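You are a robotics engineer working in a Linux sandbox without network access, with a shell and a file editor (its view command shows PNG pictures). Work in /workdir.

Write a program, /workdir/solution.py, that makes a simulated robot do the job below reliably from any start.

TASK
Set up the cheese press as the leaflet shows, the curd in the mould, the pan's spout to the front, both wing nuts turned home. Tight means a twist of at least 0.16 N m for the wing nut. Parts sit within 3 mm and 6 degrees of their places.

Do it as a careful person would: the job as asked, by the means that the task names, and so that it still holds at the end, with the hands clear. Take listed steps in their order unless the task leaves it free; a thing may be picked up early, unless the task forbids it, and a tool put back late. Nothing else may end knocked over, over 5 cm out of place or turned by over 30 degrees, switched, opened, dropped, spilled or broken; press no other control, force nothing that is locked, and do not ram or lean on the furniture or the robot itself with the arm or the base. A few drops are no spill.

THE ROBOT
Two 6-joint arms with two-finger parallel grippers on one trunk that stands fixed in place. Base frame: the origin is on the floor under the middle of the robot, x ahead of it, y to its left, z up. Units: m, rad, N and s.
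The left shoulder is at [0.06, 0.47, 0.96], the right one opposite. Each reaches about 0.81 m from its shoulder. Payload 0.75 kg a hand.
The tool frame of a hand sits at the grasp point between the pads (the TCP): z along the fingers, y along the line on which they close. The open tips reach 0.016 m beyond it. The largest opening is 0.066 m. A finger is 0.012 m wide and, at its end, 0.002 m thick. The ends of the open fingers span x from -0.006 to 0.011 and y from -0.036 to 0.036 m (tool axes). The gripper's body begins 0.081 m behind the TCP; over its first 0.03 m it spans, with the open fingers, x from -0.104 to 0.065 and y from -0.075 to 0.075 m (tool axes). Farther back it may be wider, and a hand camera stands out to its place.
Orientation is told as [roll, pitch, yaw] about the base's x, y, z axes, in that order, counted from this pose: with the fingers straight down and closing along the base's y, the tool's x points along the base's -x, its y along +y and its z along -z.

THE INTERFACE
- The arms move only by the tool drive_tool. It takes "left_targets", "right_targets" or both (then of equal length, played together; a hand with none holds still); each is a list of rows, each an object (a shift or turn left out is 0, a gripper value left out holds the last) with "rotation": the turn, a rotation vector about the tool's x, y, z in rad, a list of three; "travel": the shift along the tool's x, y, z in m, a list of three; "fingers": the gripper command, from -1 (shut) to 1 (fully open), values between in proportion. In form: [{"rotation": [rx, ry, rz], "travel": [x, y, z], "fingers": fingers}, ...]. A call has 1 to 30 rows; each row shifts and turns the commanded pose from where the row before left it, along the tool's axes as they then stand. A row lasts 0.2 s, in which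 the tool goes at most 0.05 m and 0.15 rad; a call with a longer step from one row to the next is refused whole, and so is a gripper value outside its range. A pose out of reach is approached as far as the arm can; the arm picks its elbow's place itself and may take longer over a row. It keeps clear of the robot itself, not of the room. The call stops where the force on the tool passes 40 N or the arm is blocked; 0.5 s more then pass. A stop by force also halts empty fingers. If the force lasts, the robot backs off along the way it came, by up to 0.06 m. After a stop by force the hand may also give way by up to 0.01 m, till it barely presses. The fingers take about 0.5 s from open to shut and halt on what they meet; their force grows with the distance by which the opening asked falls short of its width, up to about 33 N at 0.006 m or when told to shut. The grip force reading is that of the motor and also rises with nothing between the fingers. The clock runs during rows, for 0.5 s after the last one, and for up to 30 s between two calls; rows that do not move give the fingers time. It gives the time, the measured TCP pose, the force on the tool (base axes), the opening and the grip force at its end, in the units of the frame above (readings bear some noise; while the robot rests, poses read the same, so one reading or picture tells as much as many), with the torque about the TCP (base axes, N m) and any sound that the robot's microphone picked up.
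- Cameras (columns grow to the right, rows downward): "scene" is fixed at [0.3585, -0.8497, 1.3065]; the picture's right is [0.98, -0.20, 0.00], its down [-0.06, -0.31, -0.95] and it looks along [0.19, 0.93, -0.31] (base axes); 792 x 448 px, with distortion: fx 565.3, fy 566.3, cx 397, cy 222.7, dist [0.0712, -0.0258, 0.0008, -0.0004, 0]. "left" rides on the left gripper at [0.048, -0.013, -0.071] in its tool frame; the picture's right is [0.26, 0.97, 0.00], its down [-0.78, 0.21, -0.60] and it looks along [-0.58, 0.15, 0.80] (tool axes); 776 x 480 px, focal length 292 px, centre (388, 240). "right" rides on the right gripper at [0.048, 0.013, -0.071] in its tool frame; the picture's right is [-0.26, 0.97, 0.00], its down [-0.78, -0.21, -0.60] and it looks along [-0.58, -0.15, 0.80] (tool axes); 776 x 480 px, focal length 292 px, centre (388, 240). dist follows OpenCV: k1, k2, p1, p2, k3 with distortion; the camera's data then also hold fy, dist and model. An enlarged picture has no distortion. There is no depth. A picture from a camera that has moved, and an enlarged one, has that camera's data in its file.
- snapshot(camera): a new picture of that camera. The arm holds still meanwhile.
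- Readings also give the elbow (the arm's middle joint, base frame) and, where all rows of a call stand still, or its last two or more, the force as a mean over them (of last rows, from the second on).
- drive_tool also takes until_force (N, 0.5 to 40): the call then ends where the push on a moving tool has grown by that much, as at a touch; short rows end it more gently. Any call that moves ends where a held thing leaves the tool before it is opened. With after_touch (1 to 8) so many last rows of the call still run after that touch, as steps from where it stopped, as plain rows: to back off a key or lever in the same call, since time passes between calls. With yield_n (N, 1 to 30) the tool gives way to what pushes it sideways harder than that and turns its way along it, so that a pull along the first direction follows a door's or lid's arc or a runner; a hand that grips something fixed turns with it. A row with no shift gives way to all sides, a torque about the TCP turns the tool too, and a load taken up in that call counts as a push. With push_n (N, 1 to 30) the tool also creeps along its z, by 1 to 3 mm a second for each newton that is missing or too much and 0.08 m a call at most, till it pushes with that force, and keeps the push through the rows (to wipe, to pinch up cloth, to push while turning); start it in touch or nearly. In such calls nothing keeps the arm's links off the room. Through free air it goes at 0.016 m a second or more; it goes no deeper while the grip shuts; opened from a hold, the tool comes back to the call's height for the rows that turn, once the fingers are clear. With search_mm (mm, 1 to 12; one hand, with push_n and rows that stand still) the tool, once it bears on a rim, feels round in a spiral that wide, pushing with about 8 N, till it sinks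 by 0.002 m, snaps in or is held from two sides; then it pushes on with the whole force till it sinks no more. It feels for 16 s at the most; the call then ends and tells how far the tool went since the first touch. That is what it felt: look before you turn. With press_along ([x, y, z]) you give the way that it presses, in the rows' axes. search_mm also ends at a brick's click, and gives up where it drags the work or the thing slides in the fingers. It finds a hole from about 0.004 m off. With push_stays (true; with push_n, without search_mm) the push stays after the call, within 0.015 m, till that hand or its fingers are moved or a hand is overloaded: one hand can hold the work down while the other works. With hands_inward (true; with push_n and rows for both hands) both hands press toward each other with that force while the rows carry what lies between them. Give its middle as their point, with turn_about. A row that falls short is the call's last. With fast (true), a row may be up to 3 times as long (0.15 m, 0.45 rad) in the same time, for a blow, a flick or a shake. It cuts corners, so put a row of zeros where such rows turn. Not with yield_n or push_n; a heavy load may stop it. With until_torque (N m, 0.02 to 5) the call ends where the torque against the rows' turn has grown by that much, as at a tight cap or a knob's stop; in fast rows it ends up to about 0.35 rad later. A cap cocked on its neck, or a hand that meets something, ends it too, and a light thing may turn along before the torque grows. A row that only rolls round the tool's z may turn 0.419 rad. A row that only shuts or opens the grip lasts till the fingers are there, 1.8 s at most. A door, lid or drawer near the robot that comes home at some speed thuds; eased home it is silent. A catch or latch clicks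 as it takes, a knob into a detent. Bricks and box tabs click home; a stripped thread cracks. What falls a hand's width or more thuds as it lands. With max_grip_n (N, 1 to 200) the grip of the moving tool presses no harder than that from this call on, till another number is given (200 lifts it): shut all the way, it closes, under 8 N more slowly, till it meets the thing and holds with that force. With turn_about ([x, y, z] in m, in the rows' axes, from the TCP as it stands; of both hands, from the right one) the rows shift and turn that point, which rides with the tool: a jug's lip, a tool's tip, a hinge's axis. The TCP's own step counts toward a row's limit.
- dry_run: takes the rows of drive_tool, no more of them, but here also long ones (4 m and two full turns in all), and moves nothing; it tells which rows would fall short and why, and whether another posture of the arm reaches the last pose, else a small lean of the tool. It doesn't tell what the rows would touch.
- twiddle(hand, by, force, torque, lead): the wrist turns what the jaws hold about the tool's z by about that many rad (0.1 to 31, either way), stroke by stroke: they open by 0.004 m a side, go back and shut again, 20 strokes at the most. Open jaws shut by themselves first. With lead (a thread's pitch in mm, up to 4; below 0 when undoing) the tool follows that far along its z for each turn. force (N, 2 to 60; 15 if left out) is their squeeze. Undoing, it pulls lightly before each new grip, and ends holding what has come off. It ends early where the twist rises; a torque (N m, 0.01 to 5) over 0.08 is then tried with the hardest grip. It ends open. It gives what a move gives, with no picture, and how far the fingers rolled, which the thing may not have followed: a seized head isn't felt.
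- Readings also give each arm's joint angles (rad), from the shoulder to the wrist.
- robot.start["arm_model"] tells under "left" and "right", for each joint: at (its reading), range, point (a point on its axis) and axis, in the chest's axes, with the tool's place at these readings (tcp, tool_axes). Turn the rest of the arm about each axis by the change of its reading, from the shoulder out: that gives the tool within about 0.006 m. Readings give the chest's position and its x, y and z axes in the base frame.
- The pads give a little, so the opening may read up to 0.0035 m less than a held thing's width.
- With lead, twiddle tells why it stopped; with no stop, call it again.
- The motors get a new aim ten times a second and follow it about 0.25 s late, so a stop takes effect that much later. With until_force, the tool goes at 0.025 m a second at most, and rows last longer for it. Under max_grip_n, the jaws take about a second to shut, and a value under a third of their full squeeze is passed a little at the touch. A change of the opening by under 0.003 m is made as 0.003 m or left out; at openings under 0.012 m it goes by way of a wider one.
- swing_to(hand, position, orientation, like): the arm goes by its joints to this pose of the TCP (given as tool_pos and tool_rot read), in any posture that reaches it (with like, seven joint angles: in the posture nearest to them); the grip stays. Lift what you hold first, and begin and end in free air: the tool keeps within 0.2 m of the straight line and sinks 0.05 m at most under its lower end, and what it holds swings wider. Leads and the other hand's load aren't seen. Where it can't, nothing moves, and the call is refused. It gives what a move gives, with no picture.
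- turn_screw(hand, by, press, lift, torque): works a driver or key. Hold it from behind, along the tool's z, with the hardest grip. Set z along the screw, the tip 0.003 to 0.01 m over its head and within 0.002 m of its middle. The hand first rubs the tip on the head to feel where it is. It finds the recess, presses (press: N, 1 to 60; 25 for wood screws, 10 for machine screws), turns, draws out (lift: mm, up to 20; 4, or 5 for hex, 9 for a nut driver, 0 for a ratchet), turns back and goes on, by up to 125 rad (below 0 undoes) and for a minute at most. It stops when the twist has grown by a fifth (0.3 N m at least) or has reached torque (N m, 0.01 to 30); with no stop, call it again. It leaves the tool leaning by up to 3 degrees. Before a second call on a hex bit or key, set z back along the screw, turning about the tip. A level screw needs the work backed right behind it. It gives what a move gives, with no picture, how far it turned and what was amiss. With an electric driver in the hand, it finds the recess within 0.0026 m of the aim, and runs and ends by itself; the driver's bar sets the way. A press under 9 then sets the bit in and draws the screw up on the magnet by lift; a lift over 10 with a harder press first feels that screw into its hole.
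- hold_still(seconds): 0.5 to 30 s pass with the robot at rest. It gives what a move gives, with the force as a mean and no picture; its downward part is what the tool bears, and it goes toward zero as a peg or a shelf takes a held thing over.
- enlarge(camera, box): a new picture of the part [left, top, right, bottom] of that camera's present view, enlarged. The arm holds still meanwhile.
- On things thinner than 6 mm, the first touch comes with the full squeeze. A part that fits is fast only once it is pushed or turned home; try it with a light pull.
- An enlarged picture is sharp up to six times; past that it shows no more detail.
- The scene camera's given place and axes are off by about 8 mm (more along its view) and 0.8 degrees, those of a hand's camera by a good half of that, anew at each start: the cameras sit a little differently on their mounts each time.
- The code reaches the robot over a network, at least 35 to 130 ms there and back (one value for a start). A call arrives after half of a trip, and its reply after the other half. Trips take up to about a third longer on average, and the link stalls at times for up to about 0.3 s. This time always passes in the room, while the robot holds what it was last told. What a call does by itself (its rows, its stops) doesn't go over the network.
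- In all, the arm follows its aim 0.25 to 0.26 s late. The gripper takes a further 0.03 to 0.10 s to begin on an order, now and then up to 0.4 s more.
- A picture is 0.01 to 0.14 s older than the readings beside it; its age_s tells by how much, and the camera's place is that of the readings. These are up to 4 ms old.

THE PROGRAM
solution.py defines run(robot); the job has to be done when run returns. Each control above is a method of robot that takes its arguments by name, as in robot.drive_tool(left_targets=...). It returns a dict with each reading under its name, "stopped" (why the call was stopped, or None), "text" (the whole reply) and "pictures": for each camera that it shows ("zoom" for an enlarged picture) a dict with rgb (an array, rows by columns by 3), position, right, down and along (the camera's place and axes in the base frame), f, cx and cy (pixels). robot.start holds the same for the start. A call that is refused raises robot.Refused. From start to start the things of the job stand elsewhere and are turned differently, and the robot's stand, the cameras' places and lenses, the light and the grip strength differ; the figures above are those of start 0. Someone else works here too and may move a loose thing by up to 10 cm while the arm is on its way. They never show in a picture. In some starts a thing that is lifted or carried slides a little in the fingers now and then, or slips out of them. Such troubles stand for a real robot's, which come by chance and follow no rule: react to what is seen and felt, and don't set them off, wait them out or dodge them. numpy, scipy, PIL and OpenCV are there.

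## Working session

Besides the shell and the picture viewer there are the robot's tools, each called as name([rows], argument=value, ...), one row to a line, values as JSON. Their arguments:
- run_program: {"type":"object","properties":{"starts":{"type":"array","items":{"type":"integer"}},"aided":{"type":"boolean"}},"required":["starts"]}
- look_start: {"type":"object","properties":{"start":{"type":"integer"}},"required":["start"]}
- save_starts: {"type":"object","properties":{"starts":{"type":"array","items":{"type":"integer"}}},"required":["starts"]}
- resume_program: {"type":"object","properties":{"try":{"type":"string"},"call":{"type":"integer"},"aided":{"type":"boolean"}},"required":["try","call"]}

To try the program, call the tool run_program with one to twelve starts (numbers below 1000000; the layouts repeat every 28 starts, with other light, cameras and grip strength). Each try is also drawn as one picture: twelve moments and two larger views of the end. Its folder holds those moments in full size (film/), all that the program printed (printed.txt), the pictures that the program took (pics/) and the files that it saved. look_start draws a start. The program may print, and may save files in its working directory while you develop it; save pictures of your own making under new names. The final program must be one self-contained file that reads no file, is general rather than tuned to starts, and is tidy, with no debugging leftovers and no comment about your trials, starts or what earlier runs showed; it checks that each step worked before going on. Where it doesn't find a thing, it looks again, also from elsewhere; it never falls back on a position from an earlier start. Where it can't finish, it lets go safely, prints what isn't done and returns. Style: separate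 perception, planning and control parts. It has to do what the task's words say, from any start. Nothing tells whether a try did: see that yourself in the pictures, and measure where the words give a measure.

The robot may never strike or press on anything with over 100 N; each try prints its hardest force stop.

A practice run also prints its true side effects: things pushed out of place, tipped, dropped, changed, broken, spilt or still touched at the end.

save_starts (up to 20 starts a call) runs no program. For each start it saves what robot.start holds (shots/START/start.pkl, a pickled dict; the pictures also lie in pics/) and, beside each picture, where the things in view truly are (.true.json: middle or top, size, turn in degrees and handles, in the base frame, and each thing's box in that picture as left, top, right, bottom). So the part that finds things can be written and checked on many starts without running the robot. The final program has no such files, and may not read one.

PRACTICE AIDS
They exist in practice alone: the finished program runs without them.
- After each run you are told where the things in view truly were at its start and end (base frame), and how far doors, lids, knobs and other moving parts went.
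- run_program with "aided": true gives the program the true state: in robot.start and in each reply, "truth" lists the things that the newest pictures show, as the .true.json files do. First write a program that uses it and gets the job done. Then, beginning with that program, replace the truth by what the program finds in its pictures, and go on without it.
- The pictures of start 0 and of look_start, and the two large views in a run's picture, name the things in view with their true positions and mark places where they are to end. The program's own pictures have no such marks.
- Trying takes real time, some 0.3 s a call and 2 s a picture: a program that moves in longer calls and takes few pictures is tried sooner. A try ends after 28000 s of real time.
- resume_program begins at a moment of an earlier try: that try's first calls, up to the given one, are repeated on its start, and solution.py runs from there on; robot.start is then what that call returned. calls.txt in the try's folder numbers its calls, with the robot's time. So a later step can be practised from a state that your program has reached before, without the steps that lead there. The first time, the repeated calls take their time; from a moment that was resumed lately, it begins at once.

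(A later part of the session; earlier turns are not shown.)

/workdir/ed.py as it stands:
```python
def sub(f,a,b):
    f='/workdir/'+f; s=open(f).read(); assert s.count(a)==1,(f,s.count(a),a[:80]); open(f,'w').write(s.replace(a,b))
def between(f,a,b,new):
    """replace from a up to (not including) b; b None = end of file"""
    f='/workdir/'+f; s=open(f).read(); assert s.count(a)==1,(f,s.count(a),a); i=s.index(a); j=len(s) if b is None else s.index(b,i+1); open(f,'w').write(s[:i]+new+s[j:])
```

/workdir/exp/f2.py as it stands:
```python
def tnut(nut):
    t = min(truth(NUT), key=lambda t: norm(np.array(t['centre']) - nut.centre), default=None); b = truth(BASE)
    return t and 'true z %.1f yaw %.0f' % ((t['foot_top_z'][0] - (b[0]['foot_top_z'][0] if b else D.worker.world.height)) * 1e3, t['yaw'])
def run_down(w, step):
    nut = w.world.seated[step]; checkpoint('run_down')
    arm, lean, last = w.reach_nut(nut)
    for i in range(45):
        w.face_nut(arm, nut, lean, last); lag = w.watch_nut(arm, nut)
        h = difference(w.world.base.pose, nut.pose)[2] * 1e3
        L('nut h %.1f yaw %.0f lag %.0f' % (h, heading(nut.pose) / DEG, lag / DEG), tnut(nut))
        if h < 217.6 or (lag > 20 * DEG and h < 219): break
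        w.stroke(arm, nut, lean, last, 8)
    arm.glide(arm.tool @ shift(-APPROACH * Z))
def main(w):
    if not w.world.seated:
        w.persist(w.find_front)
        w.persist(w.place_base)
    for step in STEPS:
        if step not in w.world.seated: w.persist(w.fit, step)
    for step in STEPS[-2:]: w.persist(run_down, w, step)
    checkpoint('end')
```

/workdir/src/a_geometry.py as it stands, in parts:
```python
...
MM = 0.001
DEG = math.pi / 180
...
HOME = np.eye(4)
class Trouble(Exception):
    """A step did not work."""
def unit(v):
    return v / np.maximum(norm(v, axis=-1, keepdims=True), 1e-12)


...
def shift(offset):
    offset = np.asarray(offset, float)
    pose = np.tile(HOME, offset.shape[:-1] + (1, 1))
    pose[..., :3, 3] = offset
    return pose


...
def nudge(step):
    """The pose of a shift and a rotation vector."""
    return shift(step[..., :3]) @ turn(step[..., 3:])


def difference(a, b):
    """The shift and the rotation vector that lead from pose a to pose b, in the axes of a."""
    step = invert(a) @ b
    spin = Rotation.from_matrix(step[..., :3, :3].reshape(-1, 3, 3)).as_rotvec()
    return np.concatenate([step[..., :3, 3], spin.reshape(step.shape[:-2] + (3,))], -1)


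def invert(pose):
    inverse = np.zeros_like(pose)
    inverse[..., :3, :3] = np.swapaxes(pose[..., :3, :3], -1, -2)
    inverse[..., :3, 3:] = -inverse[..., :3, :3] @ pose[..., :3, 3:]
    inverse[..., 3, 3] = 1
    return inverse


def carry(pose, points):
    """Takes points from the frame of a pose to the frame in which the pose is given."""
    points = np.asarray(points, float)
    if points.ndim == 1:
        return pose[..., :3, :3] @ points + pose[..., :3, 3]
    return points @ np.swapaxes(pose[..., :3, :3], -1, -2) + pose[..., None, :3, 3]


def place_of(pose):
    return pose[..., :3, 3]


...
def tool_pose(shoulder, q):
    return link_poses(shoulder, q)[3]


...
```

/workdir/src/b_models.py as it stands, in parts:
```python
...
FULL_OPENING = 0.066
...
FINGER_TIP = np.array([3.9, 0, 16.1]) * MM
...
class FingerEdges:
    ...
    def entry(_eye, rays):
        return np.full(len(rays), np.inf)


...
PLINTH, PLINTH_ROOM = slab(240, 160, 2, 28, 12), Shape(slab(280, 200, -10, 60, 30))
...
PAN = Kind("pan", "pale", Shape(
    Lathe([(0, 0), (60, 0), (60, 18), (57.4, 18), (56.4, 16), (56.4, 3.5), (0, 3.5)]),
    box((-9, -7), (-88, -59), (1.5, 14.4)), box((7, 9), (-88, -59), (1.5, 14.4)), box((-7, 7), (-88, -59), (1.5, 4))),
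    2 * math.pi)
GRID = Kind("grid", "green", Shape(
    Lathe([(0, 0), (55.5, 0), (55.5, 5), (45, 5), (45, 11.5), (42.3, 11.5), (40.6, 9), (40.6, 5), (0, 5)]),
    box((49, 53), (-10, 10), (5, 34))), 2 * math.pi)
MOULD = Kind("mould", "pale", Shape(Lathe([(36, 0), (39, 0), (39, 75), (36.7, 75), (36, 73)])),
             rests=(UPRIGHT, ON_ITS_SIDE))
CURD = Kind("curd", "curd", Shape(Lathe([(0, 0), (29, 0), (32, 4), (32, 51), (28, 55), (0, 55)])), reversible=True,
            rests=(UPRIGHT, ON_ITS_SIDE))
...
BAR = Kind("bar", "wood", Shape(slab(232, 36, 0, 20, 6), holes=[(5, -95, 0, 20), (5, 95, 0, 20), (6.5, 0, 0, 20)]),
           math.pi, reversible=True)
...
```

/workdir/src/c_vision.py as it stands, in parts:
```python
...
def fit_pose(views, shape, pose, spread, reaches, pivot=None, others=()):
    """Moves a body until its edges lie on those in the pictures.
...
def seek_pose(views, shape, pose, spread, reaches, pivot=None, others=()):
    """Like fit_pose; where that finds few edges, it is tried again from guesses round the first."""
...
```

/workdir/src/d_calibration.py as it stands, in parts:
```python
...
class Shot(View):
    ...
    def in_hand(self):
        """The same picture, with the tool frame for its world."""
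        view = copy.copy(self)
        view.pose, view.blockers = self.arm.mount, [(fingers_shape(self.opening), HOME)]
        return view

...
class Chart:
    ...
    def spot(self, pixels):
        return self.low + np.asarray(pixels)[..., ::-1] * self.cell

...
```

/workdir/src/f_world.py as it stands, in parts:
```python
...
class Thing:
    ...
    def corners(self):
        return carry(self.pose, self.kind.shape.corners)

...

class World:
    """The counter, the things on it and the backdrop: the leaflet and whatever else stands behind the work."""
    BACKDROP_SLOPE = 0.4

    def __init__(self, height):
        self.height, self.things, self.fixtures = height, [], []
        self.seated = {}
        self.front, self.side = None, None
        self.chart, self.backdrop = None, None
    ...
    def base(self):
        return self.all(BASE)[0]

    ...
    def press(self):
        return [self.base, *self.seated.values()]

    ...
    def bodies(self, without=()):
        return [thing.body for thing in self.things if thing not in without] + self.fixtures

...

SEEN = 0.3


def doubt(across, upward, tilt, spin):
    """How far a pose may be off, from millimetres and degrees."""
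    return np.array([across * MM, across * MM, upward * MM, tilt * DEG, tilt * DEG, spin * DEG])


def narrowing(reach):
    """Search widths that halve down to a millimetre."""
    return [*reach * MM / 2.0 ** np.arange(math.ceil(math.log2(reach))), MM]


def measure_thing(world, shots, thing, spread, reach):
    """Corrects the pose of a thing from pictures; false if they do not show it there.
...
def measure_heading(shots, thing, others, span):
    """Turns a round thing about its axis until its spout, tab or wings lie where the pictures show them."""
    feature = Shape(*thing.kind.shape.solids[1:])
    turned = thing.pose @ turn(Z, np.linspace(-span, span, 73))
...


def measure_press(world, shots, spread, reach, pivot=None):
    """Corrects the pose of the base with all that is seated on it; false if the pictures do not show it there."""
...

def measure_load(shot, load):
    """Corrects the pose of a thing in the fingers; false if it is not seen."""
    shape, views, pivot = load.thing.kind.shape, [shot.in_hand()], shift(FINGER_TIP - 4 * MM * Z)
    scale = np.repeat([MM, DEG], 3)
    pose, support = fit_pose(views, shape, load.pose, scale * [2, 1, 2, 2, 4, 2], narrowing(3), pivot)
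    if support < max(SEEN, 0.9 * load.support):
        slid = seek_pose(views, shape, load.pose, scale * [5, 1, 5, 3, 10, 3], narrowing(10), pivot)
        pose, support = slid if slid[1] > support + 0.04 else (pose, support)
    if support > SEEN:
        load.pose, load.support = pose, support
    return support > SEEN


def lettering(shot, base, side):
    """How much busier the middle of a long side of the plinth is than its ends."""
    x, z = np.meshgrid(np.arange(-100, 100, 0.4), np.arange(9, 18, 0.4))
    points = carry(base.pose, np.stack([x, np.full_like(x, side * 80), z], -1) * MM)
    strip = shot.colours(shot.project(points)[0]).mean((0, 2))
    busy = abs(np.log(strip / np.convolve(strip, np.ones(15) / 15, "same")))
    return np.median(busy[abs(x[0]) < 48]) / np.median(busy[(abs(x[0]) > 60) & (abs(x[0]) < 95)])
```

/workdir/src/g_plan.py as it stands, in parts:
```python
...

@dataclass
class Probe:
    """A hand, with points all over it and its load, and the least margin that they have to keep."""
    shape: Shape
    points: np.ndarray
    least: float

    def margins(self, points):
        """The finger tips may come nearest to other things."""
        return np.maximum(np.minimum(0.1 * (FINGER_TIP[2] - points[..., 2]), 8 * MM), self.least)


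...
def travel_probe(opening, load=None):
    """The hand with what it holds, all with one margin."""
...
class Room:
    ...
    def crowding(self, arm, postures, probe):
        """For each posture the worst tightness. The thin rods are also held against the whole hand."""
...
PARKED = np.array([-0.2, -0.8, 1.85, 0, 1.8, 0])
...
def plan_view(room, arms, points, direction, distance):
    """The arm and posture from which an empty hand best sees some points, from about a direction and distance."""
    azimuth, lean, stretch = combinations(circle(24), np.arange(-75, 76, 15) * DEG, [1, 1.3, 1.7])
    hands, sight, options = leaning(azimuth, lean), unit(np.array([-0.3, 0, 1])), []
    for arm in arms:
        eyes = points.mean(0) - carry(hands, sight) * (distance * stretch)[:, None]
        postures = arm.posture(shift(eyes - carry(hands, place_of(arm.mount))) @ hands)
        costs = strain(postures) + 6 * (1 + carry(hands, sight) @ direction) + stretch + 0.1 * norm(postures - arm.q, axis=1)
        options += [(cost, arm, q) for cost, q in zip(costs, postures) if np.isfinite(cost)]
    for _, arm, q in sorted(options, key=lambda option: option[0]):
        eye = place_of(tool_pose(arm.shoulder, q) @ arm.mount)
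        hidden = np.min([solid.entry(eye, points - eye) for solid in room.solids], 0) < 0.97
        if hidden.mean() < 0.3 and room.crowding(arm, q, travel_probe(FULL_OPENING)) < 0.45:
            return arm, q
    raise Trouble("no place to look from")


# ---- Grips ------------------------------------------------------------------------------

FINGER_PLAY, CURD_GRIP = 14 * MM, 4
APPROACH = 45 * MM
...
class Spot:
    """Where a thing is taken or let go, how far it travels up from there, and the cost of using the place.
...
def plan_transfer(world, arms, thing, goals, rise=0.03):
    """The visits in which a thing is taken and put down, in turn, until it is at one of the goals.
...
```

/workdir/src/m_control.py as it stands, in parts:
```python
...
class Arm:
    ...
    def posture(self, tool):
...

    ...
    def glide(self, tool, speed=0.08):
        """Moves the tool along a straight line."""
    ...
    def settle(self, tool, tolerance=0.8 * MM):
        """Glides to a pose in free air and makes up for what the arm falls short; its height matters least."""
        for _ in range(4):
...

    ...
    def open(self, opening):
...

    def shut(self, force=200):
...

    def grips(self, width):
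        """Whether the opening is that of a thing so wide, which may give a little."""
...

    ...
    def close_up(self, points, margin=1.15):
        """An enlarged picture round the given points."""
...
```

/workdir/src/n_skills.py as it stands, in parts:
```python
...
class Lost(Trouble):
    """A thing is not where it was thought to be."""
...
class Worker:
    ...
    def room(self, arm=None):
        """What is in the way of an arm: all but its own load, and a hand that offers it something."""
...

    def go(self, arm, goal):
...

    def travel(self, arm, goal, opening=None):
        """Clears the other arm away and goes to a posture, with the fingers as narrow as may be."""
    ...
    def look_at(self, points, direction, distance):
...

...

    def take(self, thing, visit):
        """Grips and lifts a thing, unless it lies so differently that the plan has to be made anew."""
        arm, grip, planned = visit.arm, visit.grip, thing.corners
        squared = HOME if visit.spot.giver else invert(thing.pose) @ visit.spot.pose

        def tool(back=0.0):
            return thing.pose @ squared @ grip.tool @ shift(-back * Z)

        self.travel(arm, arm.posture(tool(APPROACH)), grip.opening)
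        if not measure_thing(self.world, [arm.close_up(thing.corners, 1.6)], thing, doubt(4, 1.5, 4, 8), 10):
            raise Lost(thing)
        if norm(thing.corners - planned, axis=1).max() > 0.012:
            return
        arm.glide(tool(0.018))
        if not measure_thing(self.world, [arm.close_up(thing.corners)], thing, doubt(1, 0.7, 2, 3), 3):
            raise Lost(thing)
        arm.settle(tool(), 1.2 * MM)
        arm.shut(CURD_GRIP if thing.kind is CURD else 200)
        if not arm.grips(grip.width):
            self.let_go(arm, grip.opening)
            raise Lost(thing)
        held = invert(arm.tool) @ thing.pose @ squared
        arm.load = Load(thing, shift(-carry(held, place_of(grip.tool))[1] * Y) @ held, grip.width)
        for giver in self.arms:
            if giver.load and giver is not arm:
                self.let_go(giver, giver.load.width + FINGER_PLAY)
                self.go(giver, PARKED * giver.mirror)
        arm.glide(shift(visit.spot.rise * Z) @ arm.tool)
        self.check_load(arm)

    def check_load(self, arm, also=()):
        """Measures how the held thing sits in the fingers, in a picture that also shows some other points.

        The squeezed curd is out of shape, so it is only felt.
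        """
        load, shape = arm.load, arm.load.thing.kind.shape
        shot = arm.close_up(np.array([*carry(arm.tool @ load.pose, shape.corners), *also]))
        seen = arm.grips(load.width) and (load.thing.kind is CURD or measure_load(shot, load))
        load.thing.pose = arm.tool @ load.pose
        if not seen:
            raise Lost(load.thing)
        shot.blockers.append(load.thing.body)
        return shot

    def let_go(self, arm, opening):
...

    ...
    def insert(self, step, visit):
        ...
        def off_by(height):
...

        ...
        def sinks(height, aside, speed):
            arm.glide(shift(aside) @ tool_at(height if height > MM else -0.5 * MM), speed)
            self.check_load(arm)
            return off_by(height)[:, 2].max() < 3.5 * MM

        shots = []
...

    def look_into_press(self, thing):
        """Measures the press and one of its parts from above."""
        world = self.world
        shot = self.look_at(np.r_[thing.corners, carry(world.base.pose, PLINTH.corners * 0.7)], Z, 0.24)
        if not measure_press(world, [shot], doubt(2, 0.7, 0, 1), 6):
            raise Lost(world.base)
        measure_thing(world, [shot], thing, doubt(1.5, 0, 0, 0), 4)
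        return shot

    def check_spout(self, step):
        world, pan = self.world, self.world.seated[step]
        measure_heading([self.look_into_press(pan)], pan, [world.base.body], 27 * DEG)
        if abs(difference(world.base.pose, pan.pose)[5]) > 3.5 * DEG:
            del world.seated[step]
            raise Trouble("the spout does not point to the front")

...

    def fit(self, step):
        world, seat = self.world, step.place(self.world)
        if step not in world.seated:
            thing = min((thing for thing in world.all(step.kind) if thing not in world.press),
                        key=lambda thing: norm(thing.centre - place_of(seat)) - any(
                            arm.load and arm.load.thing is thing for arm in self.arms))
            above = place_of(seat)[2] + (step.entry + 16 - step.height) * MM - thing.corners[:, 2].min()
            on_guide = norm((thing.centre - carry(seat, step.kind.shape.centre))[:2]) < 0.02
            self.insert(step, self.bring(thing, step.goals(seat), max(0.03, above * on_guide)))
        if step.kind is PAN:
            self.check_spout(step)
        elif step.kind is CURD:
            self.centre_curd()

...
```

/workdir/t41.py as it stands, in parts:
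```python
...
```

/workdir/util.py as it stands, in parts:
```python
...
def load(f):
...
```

View /workdir/o.png

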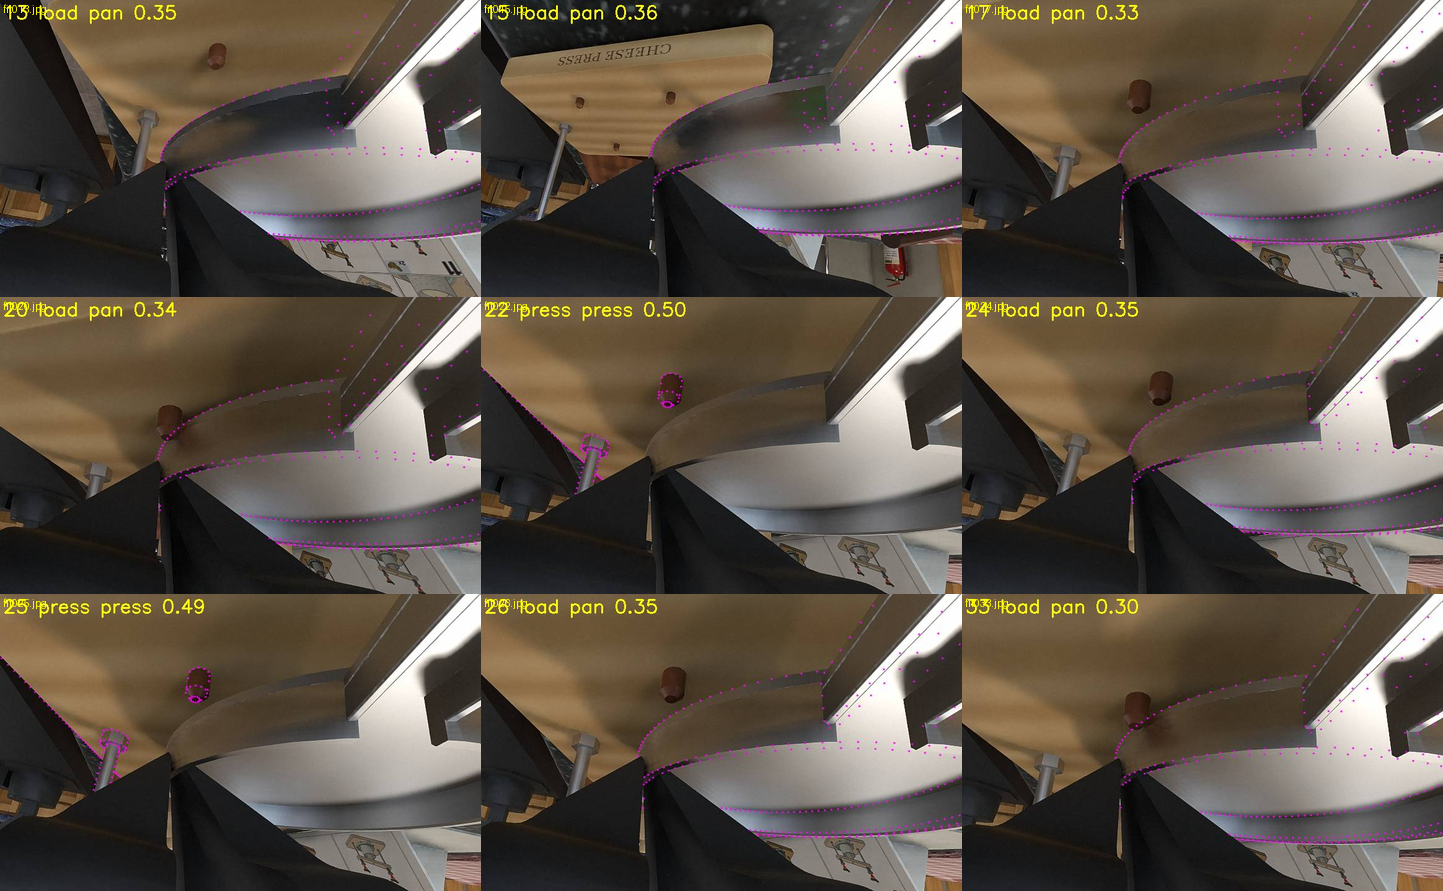

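```bash
cd /workdir && cat cl.py; python3 - <<'E'
import pickle,numpy as np
np.set_printoptions(precision=1,suppress=True,linewidth=200)
lg=pickle.load(open('runs/023_start9/log.pkl','rb'))
for e in lg[44:98]:
    t={x['name']:x for x in e.get('truth',[])}
    if e['name']=='drive_tool': print(e['n'],len(e['kw'].get('left_targets',[])),np.array(e['left_tool_pos'])*1e3,np.array(e['left_force']))
    elif 'drip pan' in t:
        p=t['drip pan']; b=t.get('press base'); print('    ',e['n'],{k:v for k,v in p.items() if k not in('box','name','size')},b and (b['centre'],b['yaw'],b['foot_top_z']))
E
```

```text
"""cl.py RUN a b: calls"""
import sys,pickle,numpy as np
np.set_printoptions(precision=1,suppress=True,linewidth=200)
L=pickle.load(open('/workdir/runs/%s/log.pkl'%sys.argv[1],'rb')); a,b=map(int,sys.argv[2:4])
import re
first=int(re.match(r'#(\d+)',open('/workdir/runs/%s/log.txt'%sys.argv[1]).readline())[1]); first=first-2 if first>8 else 0
for e in L:
    if a<=e['n']+first<=b:
        kw=e['kw']; s='left' if 'left_targets' in kw or kw.get('hand')=='left' or kw.get('camera')=='left' else 'right'
        rows=kw.get(s+'_targets',[])
        print(e['n']+first,e['name'][:5],s[0],len(rows),{k:v for k,v in kw.items() if not k.endswith('targets') and k not in('camera','box','hand','like','position','orientation')},rows[0].get('fingers','') if rows else '',*([ 't%.1f'%e['time_s'],np.array(e[s+'_tool_pos'])*1e3,'w%.1f'%(e[s+'_width']*1e3),'g',e[s+'_finger_force'],'F',e[s+'_force'],'M',e[s+'_moment']] if s+'_width' in e else []),e.get('stopped') or '', e.get('sound') or '')
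45 5 [541.8 528.7 942.4] [-6.3 -0.1  0.9]
46 2 [544.5 528.3 945.6] [ 0.5  0.7 -3.3]
47 2 [545.  527.4 944.7] [ 5.4 -0.8  1.2]
48 2 [544.1 528.2 944.4] [-1.2  0.4 -1.8]
49 1 [543.9 528.2 944.4] [-2.6  0.6  0.2]
50 5 [545.2 527.9 971.6] [ 2.7 -0.4 -6.1]
     51 {'centre': [0.508, 0.554, 0.96], 'yaw': -11.0, 'tilt': 0, 'foot_top_z': [0.951, 0.97]} ([0.424, 0.125, 1.032], -162.0, [0.915, 1.15])
52 19 [ 359.3  162.2 1033.9] [ 0.8 -0.9  3.3]
     53 {'centre': [0.406, 0.159, 1.004], 'yaw': -166.0, 'tilt': 1, 'foot_top_z': [0.993, 1.014]} ([0.424, 0.125, 1.032], -162.0, [0.915, 1.15])
54 10 [ 455.1  280.7 1073.9] [-9.4  0.1 -4.8]
     55 {'centre': [0.502, 0.276, 1.044], 'yaw': -166.0, 'tilt': 1, 'foot_top_z': [1.033, 1.055]} ([0.424, 0.125, 1.032], -162.0, [0.915, 1.15])
56 11 [ 371.3  146.1 1006.3] [ 1.2 -0.2  2.5]
57 2 [371.9 145.8 994.4] [ 0.7 -1.3  3.1]
58 2 [373.2 146.3 994.1] [ 2.4 -1.7 -4.5]
59 2 [373.4 145.4 996.5] [ 3.5 -1.  -4. ]
     60 {'centre': [0.419, 0.144, 0.967], 'yaw': -164.0, 'tilt': 1, 'foot_top_z': [0.957, 0.978]} ([0.424, 0.125, 1.032], -162.0, [0.915, 1.15])
61 7 [374.7 144.2 983.1] [ 2.  -1.2  3.3]
     62 {'centre': [0.42, 0.141, 0.957], 'yaw': -165.0, 'tilt': 2, 'foot_top_z': [0.945, 0.969]} ([0.424, 0.125, 1.032], -162.0, [0.915, 1.15])
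63 6 [374.2 143.5 998.2] [ 0.7 -0.6 -8.1]
64 2 [374.2 143.3 996.5] [ 2.4 -1.2 -0.6]
65 2 [373.4 143.8 995.9] [ 7.  -5.4 -1.3]
     66 {'centre': [0.419, 0.143, 0.965], 'yaw': -163.0, 'tilt': 2, 'foot_top_z': [0.953, 0.977]} ([0.424, 0.125, 1.032], -162.0, [0.915, 1.15])
67 7 [374.2 141.  984.1] [ 6.3 -3.3  1.9]
     68 {'centre': [0.42, 0.14, 0.957], 'yaw': -162.0, 'tilt': 2, 'foot_top_z': [0.946, 0.969]} ([0.424, 0.125, 1.032], -162.0, [0.915, 1.15])
69 5 [373.4 141.1 999.7] [-1.6 -0.1 -6.5]
70 2 [371.3 140.4 994.9] [ 9.  -5.  -1.2]
71 2 [370.8 141.1 994.1] [ 9.5 -5.  -0.8]
72 2 [371.3 141.1 996.5] [-1.1  0.2 -5.2]
73 2 [371.8 141.6 995.4] [ 5.3 -2.8  0.5]
     74 {'centre': [0.417, 0.143, 0.965], 'yaw': -160.0, 'tilt': 2, 'foot_top_z': [0.952, 0.978]} ([0.424, 0.125, 1.032], -162.0, [0.915, 1.15])
75 2 [371.4 141.6 994.6] [ 9.3 -4.3 -0.7]
76 2 [371.3 141.7 994.6] [ 5.2 -3.9 -4. ]
77 2 [371.2 140.9 995.4] [ 2.2 -1.1 -3.8]
     78 {'centre': [0.416, 0.142, 0.966], 'yaw': -160.0, 'tilt': 1, 'foot_top_z': [0.955, 0.976]} ([0.424, 0.125, 1.032], -162.0, [0.915, 1.15])
79 2 [371.8 141.  996.7] [ 9.5 -5.4 -1.1]
80 2 [370.9 141.6 995.4] [ 9.6 -4.8 -2.2]
     81 {'centre': [0.417, 0.144, 0.966], 'yaw': -159.0, 'tilt': 1, 'foot_top_z': [0.956, 0.977]} ([0.424, 0.125, 1.032], -162.0, [0.915, 1.15])
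82 7 [373.9 141.  987.2] [ 2.9 -0.6  5.3]
     83 {'centre': [0.42, 0.143, 0.959], 'yaw': -159.0, 'tilt': 2, 'foot_top_z': [0.948, 0.971]} ([0.424, 0.125, 1.032], -162.0, [0.915, 1.15])
84 5 [ 372.4  141.2 1000.1] [ 0.7 -0.7 -6.3]
85 2 [372.8 140.5 998.3] [1.1 0.1 2.5]
86 2 [373.2 140.  996.2] [-6.2  4.1 -3.8]
     87 {'centre': [0.419, 0.142, 0.968], 'yaw': -159.0, 'tilt': 1, 'foot_top_z': [0.956, 0.979]} ([0.424, 0.125, 1.032], -162.0, [0.915, 1.15])
88 7 [373.9 140.4 984. ] [ 2.7 -0.9  3.1]
     89 {'centre': [0.42, 0.141, 0.958], 'yaw': -160.0, 'tilt': 3, 'foot_top_z': [0.946, 0.97]} ([0.424, 0.125, 1.032], -162.0, [0.915, 1.15])
90 5 [372.4 141.9 999.7] [ 0.  -0.3 -6.8]
91 2 [373.2 143.3 998. ] [ 0.9 -0.8  2.4]
92 2 [373.6 143.6 997. ] [ 1.3 -0.5  2.6]
93 2 [372.8 142.9 996.1] [-7.   5.1 -2.2]
     94 {'centre': [0.418, 0.146, 0.967], 'yaw': -159.0, 'tilt': 1, 'foot_top_z': [0.956, 0.978]} ([0.424, 0.125, 1.032], -162.0, [0.915, 1.15])
95 7 [374.6 142.7 983.5] [ 2.8 -0.2  4.3]
     96 {'centre': [0.42, 0.144, 0.958], 'yaw': -159.0, 'tilt': 4, 'foot_top_z': [0.945, 0.971]} ([0.424, 0.125, 1.032], -162.0, [0.915, 1.15])
97 6 [372.8 142.1 999.5] [-7.2  4.3 -3.2]
98 2 [ 372.4  142.1 1006. ] [ 1.1  0.1 -6.6]
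```

```bash
cd /workdir && python3 - <<'E'
from ed import *
between('src/g_plan.py','''    for _, arm, q in sorted(options, key=lambda option: option[0]):
        eye =''','''

# ---- Grips''','''    best, least = None, np.inf
    for cost, arm, q in sorted(options, key=lambda option: option[0]):
        if cost > least:
            break
        eye = place_of(tool_pose(arm.shoulder, q) @ arm.mount)
        cost += 6 * (np.min([solid.entry(eye, points - eye) for solid in room.solids], 0) < 0.97).mean()
        if cost < least and room.crowding(arm, q, travel_probe(FULL_OPENING)) < 0.5:
            best, least = (arm, q), cost
    if best is None:
        raise Trouble("no place to look from")
    return best
''')
between('src/f_world.py','''@dataclass
class Load:''','''class World:''','''@dataclass
class Load:
    """A held thing: its pose in the tool frame and its width there; its pose when it last slid, and how well it was seen."""
    thing: Thing
    pose: np.ndarray
    width: float
    anchor: np.ndarray = None
    support: float = 0.5


''')
between('src/f_world.py','''def measure_load(shot, load):''','''def lettering(''','''def measure_load(shot, load):
    """Corrects the pose of a thing in the fingers; false if it is not seen."""
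    shape, views, pivot = load.thing.kind.shape, [shot.in_hand()], shift(FINGER_TIP - 4 * MM * Z)
    scale, guess = np.repeat([MM, DEG], 3), load.pose if load.anchor is None else load.anchor
    pose, support = fit_pose(views, shape, guess, scale * [2, 1, 2, 2, 4, 2], narrowing(3), pivot)
    slid = load.anchor is None
    if support < max(SEEN, 0.9 * load.support):
        other = seek_pose(views, shape, load.pose, scale * [5, 1, 5, 3, 10, 3], narrowing(10), pivot)
        if other[1] > support + 0.05:
            (pose, support), slid = other, True
    if support > FAINT:
        load.pose, load.anchor, load.support = pose, pose if slid else guess, support
    return support > FAINT


''')
sub('src/f_world.py','SEEN = 0.3\n','SEEN, FAINT = 0.3, 0.22\n')
between('src/n_skills.py','''    def take(self, thing, visit):''','''    def check_load(''','''    def grasp(self, thing, visit):
        """Grips a thing, unless it lies so differently that the plan has to be made anew."""
        arm, grip, planned = visit.arm, visit.grip, thing.corners
        squared = HOME if visit.spot.giver else invert(thing.pose) @ visit.spot.pose

        def tool(back=0.0):
            return thing.pose @ squared @ grip.tool @ shift(-back * Z)

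        self.travel(arm, arm.posture(tool(APPROACH)), grip.opening)
        if not measure_thing(self.world, [arm.close_up(thing.corners, 1.6)], thing, doubt(4, 1.5, 4, 8), 10):
            raise Lost(thing)
        if norm(thing.corners - planned, axis=1).max() > 0.012:
            return False
        arm.glide(tool(0.018))
        if not measure_thing(self.world, [arm.close_up(thing.corners)], thing, doubt(1, 0.7, 2, 3), 3):
            raise Lost(thing)
        arm.settle(tool(), 1.2 * MM)
        arm.shut(CURD_GRIP if thing.kind is CURD else 200)
        if not arm.grips(grip.width):
            self.let_go(arm, grip.opening)
            raise Lost(thing)
        held = invert(arm.tool) @ thing.pose @ squared
        arm.load = Load(thing, shift(-carry(held, place_of(grip.tool))[1] * Y) @ held, grip.width)
        return True

    def take(self, thing, visit):
        arm = visit.arm
        if self.grasp(thing, visit):
            for giver in self.arms:
                if giver.load and giver is not arm:
                    self.let_go(giver, giver.load.width + FINGER_PLAY)
                    self.go(giver, PARKED * giver.mirror)
            arm.glide(shift(visit.spot.rise * Z) @ arm.tool)
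            self.check_load(arm)

''')
sub('src/n_skills.py','''            return off_by(height)[:, 2].max() < 3.5 * MM
''','''            proud = off_by(height)[:, 2]
            return (proud.max() if step.kind is BAR else proud.mean()) < 5 * MM
''')
between('src/n_skills.py','''    def look_into_press(self, thing):''','''    def fit(self, step):''','''    def look_into_press(self, part):
        """Measures the press and one of its parts from above."""
        world = self.world
        top = part.corners * [1, 1, 0] + max(other.corners[:, 2].max() for other in world.press[1:]) * Z
        shot = self.look_at(np.r_[top, carry(world.base.pose, PLINTH.corners * [0.7, 0.7, 0] + 0.028 * Z)], Z, 0.24)
        if not measure_press(world, [shot], doubt(2, 0.7, 0, 1), 6):
            raise Lost(world.base)
        measure_thing(world, [shot], part, doubt(2, 0, 0, 0), 5)
        return shot

    def slide(self, part, move, overshoot=0 * Z):
        """Grips a seated part and moves it on its seat."""
        visit = plan_transfer(self.world, self.arms, part, [Spot(move @ part.pose, 0, final=True)], 0)[0]
        arm, before = visit.arm, part.pose
        if self.grasp(part, visit):
            goal = move @ before @ invert(visit.spot.pose) @ arm.tool
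            arm.glide(shift(overshoot) @ goal, 0.02)
            arm.settle(goal)
            self.let_go(arm, visit.grip.opening)
            part.pose = move @ before

    def align(self, step):
        """Sees to it that the pan or the grid lies in the middle, with its spout or tab as on the leaflet."""
        world, part = self.world, self.world.seated[step]
        for _ in range(4):
            shot = self.look_into_press(part)
            measure_heading([shot], part, world.bodies([part]), 27 * DEG)
            seat = world.base.pose @ step.seat
            off = difference(seat, part.pose)
            if norm(off[:2]) < 2.3 * MM and abs(off[5]) < 3.5 * DEG:
                return
            self.slide(part, seat @ invert(seat @ nudge(off * [1, 1, 0, 0, 0, 1])))
        del world.seated[step]
        raise Trouble(f"the {step.kind.name} does not sit right")

    def centre_curd(self):
        """Pushes the curd to the middle with the mould, which has a little play."""
        world = self.world
        curd, mould = world.part(CURD), world.part(MOULD)
        for _ in range(3):
            measure_thing(world, [self.look_into_press(curd)], mould, doubt(1, 0, 0, 0), 3)
            off = (place_of(curd.pose) - [place_of(world.base.pose), place_of(mould.pose)]) * [1, 1, 0]
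            if norm(off, axis=1).max() < 2.2 * MM:
                return
            self.slide(mould, shift(off[1] - off[0]), -6 * MM * unit(off.sum(0)))
            curd.pose = shift(-0.6 * off[0]) @ curd.pose

''')
sub('src/n_skills.py','''        if step.kind is PAN:
            self.check_spout(step)
''','''        if step.kind in (PAN, GRID):
            self.align(step)
''')
sub('mk.py','check_spout','align slide')
E
cat t36.py | head -20; python3 t41.py 2 14 3 0;  python3 lg.py 023_start5 | cut -c1-120 | grep -v "^  f.* l pan"; python3 lg.py 023_start6 | cut -c1-120| grep -v "^  f.* l pan"
```

```text
import cv2,numpy as np,glob,sys
def raw(run,fit):
    f=cv2.imread('%s/fit%03d.jpg'%(run,fit)); s=cv2.resize(f,(40,24),interpolation=cv2.INTER_AREA).astype(float)
    fs=sorted(glob.glob(run+'/pics/*.png')); d=[abs(cv2.resize(cv2.imread(g),(40,24),interpolation=cv2.INTER_AREA)-s).mean() for g in fs]
    return fs[int(np.argmin(d))]
if __name__=='__main__':
    a=cv2.imread(raw('021_start9',53))[0:260,476:776]; b=cv2.imread(raw('021_start3',36))[0:160,270:490]
    print(raw('021_start9',53))
    cv2.imwrite('/tmp/a.jpg',np.hstack([cv2.resize(a,(600,520),interpolation=cv2.INTER_CUBIC),cv2.resize(b,(715,520),interpolation=cv2.INTER_CUBIC)]))
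2 ['l1', 'l1'] 1 | 14 ['r1', 'r1'] 1 | 3 ['r2', 'r1'] 0 | 0 ['r2', 'l1'] 0 | #4 t7 r8 find_front 
#6 t10 r14 lettering -> 48.6 0s
#6 t10 r14 place_base 
#6 t10 r23 plan_workplace -> [414 146 913] y-84 9s
#6 t10 r24 drag <left rod -95 [-98 17]>
  f3 p press .76 4.2 1.9 0.3 | 0 0 3
#17 t33 r53 drag <left rod 95 [-98 -17]>
#26 t48 r77 drag <left rod -95 [8 -9]>
#35 t61 r95 fit step0:pan
#35 t61 r96 take pan[546 553 933] t0 <left lean -10 az -138 at [560 553 924] c0.1>
#45 t74 r117 insert step0:pan <left lean -10 az -129 at [418 152 942] c0.6 FINAL>
#60 t96 r160 check_spout step0:pan
#63 t99 r167 fit step1:grid
#63 t99 r168 take grid[550 354 941] t0 <left lean 0 az -268 at [550 354 924] c0.3>
  f23 l grid .32 0.7 0.7 -0.3 | -1 -1 0
  f24 l grid .60 0.1 0.1 4.7 | -6 -0 -6
#72 t115 r193 put_down <left lean -5 az -199 at [534 539 925] c0.2>
#79 t126 r211 take grid[533 539 941] t0 <left lean -39 az 76 at [533 539 924] c0.0>
  f27 t grid .69 0.2 0.7 -0.1 | -0 0 -6
#87 t135 r228 insert step1:grid <left lean -40 az -172 at [416 154 946] c0.2 FINAL>
#100 t158 r270 fit step2:mould
#100 t158 r270 take mould[412 375 963] t0 <left lean 9 az -14 at [412 376 925] c0.0>
  f44 l mould .37 0.3 0.2 0.6 | -0 0 0
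  f45 l mould .37 0.3 0.1 0.7 | -0 0 0
#108 t170 r289 insert step2:mould <left lean 9 az 36 at [416 154 950] c0.1 FINAL>
#126 t191 r332 fit step3:curd
#126 t191 r339 take curd[409 490 952] t0 <left lean 19 az 0 at [409 491 925] c0.0>
  f60 t curd .51 0.6 0.2 -2.2 | -0 0 0
#135 t210 r363 insert step3:curd <left lean 19 az -53 at [416 154 986] c0.6 FINAL>
  f65 t mould .32 -0.5 -1.0 -0.3 | -0 0 -0
  f67 t mould .36 -0.7 -0.5 1.0 | 0 -0 -0
  f69 t mould .37 -0.3 -0.0 0.3 | 0 -0 -0
#153 t234 r416 centre_curd 
#153 t234 r420 !! centre_curd Trouble no place to look from
#153 t234 r420 fit step3:curd
#153 t234 r420 centre_curd 
#153 t234 r423 !! centre_curd Trouble no place to look from
#153 t234 r423 fit step3:curd
#153 t234 r423 centre_curd 
#153 t234 r426 !! centre_curd Trouble no place to look from
#153 t234 r426 fit step3:curd
#153 t234 r426 centre_curd 
#153 t234 r429 !! centre_curd Trouble no place to look from
#153 t234 r429 Traceback (most recent call last):
#153 t234 r429 end
#4 t8 r9 find_front 
  f1 p press .56 0.9 2.9 -1.7 | 0 0 -0
#6 t12 r16 lettering -> 0.935 0s
#6 t12 r16 place_base 
#6 t12 r23 plan_workplace -> [442 164 916] y-151 7s
#6 t12 r23 set_aside grid[544 340 944] t0 [[[582 164 916] y179] [[554 164 916] y-175] [[526 164 916] y-169] [[498 164 91
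#6 t12 r26 take grid[544 340 944] t0 <left lean 10 az 13 at [544 340 927] c0.0>
#19 t36 r52 put_down <left lean 9 az 36 at [522 410 928] c0.0 FINAL>
#27 t44 r65 set_aside pusher[425 93 936] t89 [[[582 164 916] y179] [[554 164 916] y-175] [[526 164 916] y-169] [[498 164
#27 t44 r67 take pusher[425 93 936] t89 <left lean 51 az -86 at [427 61 936] c1.6>
#37 t60 r90 put_down <left lean -39 az -94 at [376 324 918] c0.0 FINAL>
#44 t72 r113 drag <left rod -95 [-94 34]>
  f12 p press .55 -0.1 -2.4 2.1 | 0 -0 -0
  f13 p press .56 2.8 -6.6 -0.5 | 0 -0 3
#54 t93 r148 drag <left rod 95 [-39 -46]>
  f15 p press .72 -1.6 4.8 -0.5 | 0 -0 2
#63 t114 r177 drag <left rod -95 [-28 10]>
  f17 p press .47 0.9 -2.3 -0.2 | -0 -0 1
#73 t134 r208 drag <left rod -95 [2 -12]>
#82 t151 r231 fit step0:pan
#82 t151 r232 take pan[512 600 937] t1 <left lean -18 az 49 at [510 586 928] c0.1>
#92 t164 r251 insert step0:pan <left lean -21 az -269 at [450 167 945] c0.2 FINAL>
#107 t187 r295 check_spout step0:pan
#110 t190 r300 fit step1:grid
#110 t190 r300 take grid[521 410 945] t0 <left lean 40 az 35 at [522 410 928] c0.0>
#120 t202 r319 insert step1:grid <left lean 40 az -60 at [449 166 949] c0.2 FINAL>
  f39 t pan .33 0.3 -0.4 -0.1 | -0 -0 0
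  f42 t pan .35 -0.2 0.2 0.3 | -0 -0 0
  f46 t pan .35 -0.1 0.1 0.1 | -0 -0 0
  f49 t pan .35 -0.0 0.1 0.1 | -0 -0 0
#138 t234 r383 fit step2:mould
#138 t234 r383 take mould[377 426 967] t0 <left lean 10 az 0 at [378 427 930] c0.0>
  f54 t mould .34 0.2 -0.1 -0.3 | -0 -0 -0
  f55 l mould .32 0.1 0.1 0.5 | -0 -0 0
  f56 l mould .32 0.1 0.1 0.5 | -0 -0 0
#146 t244 r401 insert step2:mould <left lean 9 az -30 at [449 167 953] c0.1 FINAL>
#165 t276 r465 fit step3:curd
#165 t276 r472 take curd[390 541 956] t0 <left lean 20 az 15 at [390 541 928] c0.0>
#174 t295 r496 insert step3:curd <left lean 19 az -45 at [449 166 990] c0.3 FINAL>
  f74 p press .36 -0.3 -0.2 -0.6 | 0 -0 -0
  f75 t mould .37 1.6 -1.1 0.9 | 0 0 -0
  f77 t mould .36 0.1 -0.3 -0.1 | 0 0 -0
  f79 t mould .26 -0.8 1.0 -0.0 | -0 -0 -0
  f80 p press .39 0.0 0.0 0.0 | 0 -0 0
  f81 t mould .31 -1.6 1.1 0.4 | -0 -0 -0
  f82 t curd .63 -0.5 0.7 -2.3 | 0 0 -0
#193 t326 r559 centre_curd 
#193 t326 r561 !! centre_curd Trouble no place to look from
#193 t326 r561 fit step3:curd
#193 t326 r561 centre_curd 
#193 t326 r563 !! centre_curd Trouble no place to look from
#193 t326 r563 fit step3:curd
#193 t326 r563 centre_curd 
#193 t326 r565 !! centre_curd Trouble no place to look from
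#193 t326 r565 fit step3:curd
#193 t326 r565 centre_curd 
#193 t326 r567 !! centre_curd Trouble no place to look from
#193 t326 r567 Traceback (most recent call last):
#193 t326 r567 end
```

```bash
cd /workdir && python3 - <<'E'
import pickle,numpy as np,collections
for s in (3,5,6,9):
    lg=pickle.load(open(f'runs/023_start{s}/log.pkl','rb')); d=collections.defaultdict(list)
    for e in lg: d[e['name']].append(e['real'])
    print(s,'total %.0f'%(lg[-1]['wall']-lg[0]['wall']),{k:(len(v),round(sum(v))) for k,v in d.items()})
E
python3 mk.py exp/f2.py 0 3 6 9 10 12
```

```text
3 total 584 {'swing_to': (2, 2), 'drive_tool': (138, 422), 'enlarge': (49, 71), 'snapshot': (22, 29)}
5 total 415 {'swing_to': (2, 3), 'drive_tool': (103, 295), 'enlarge': (42, 61), 'snapshot': (6, 9)}
6 total 557 {'swing_to': (2, 3), 'drive_tool': (135, 398), 'enlarge': (48, 71), 'snapshot': (8, 13)}
9 total 456 {'swing_to': (2, 2), 'drive_tool': (129, 347), 'enlarge': (47, 59), 'snapshot': (6, 7)}
2558 lines
```

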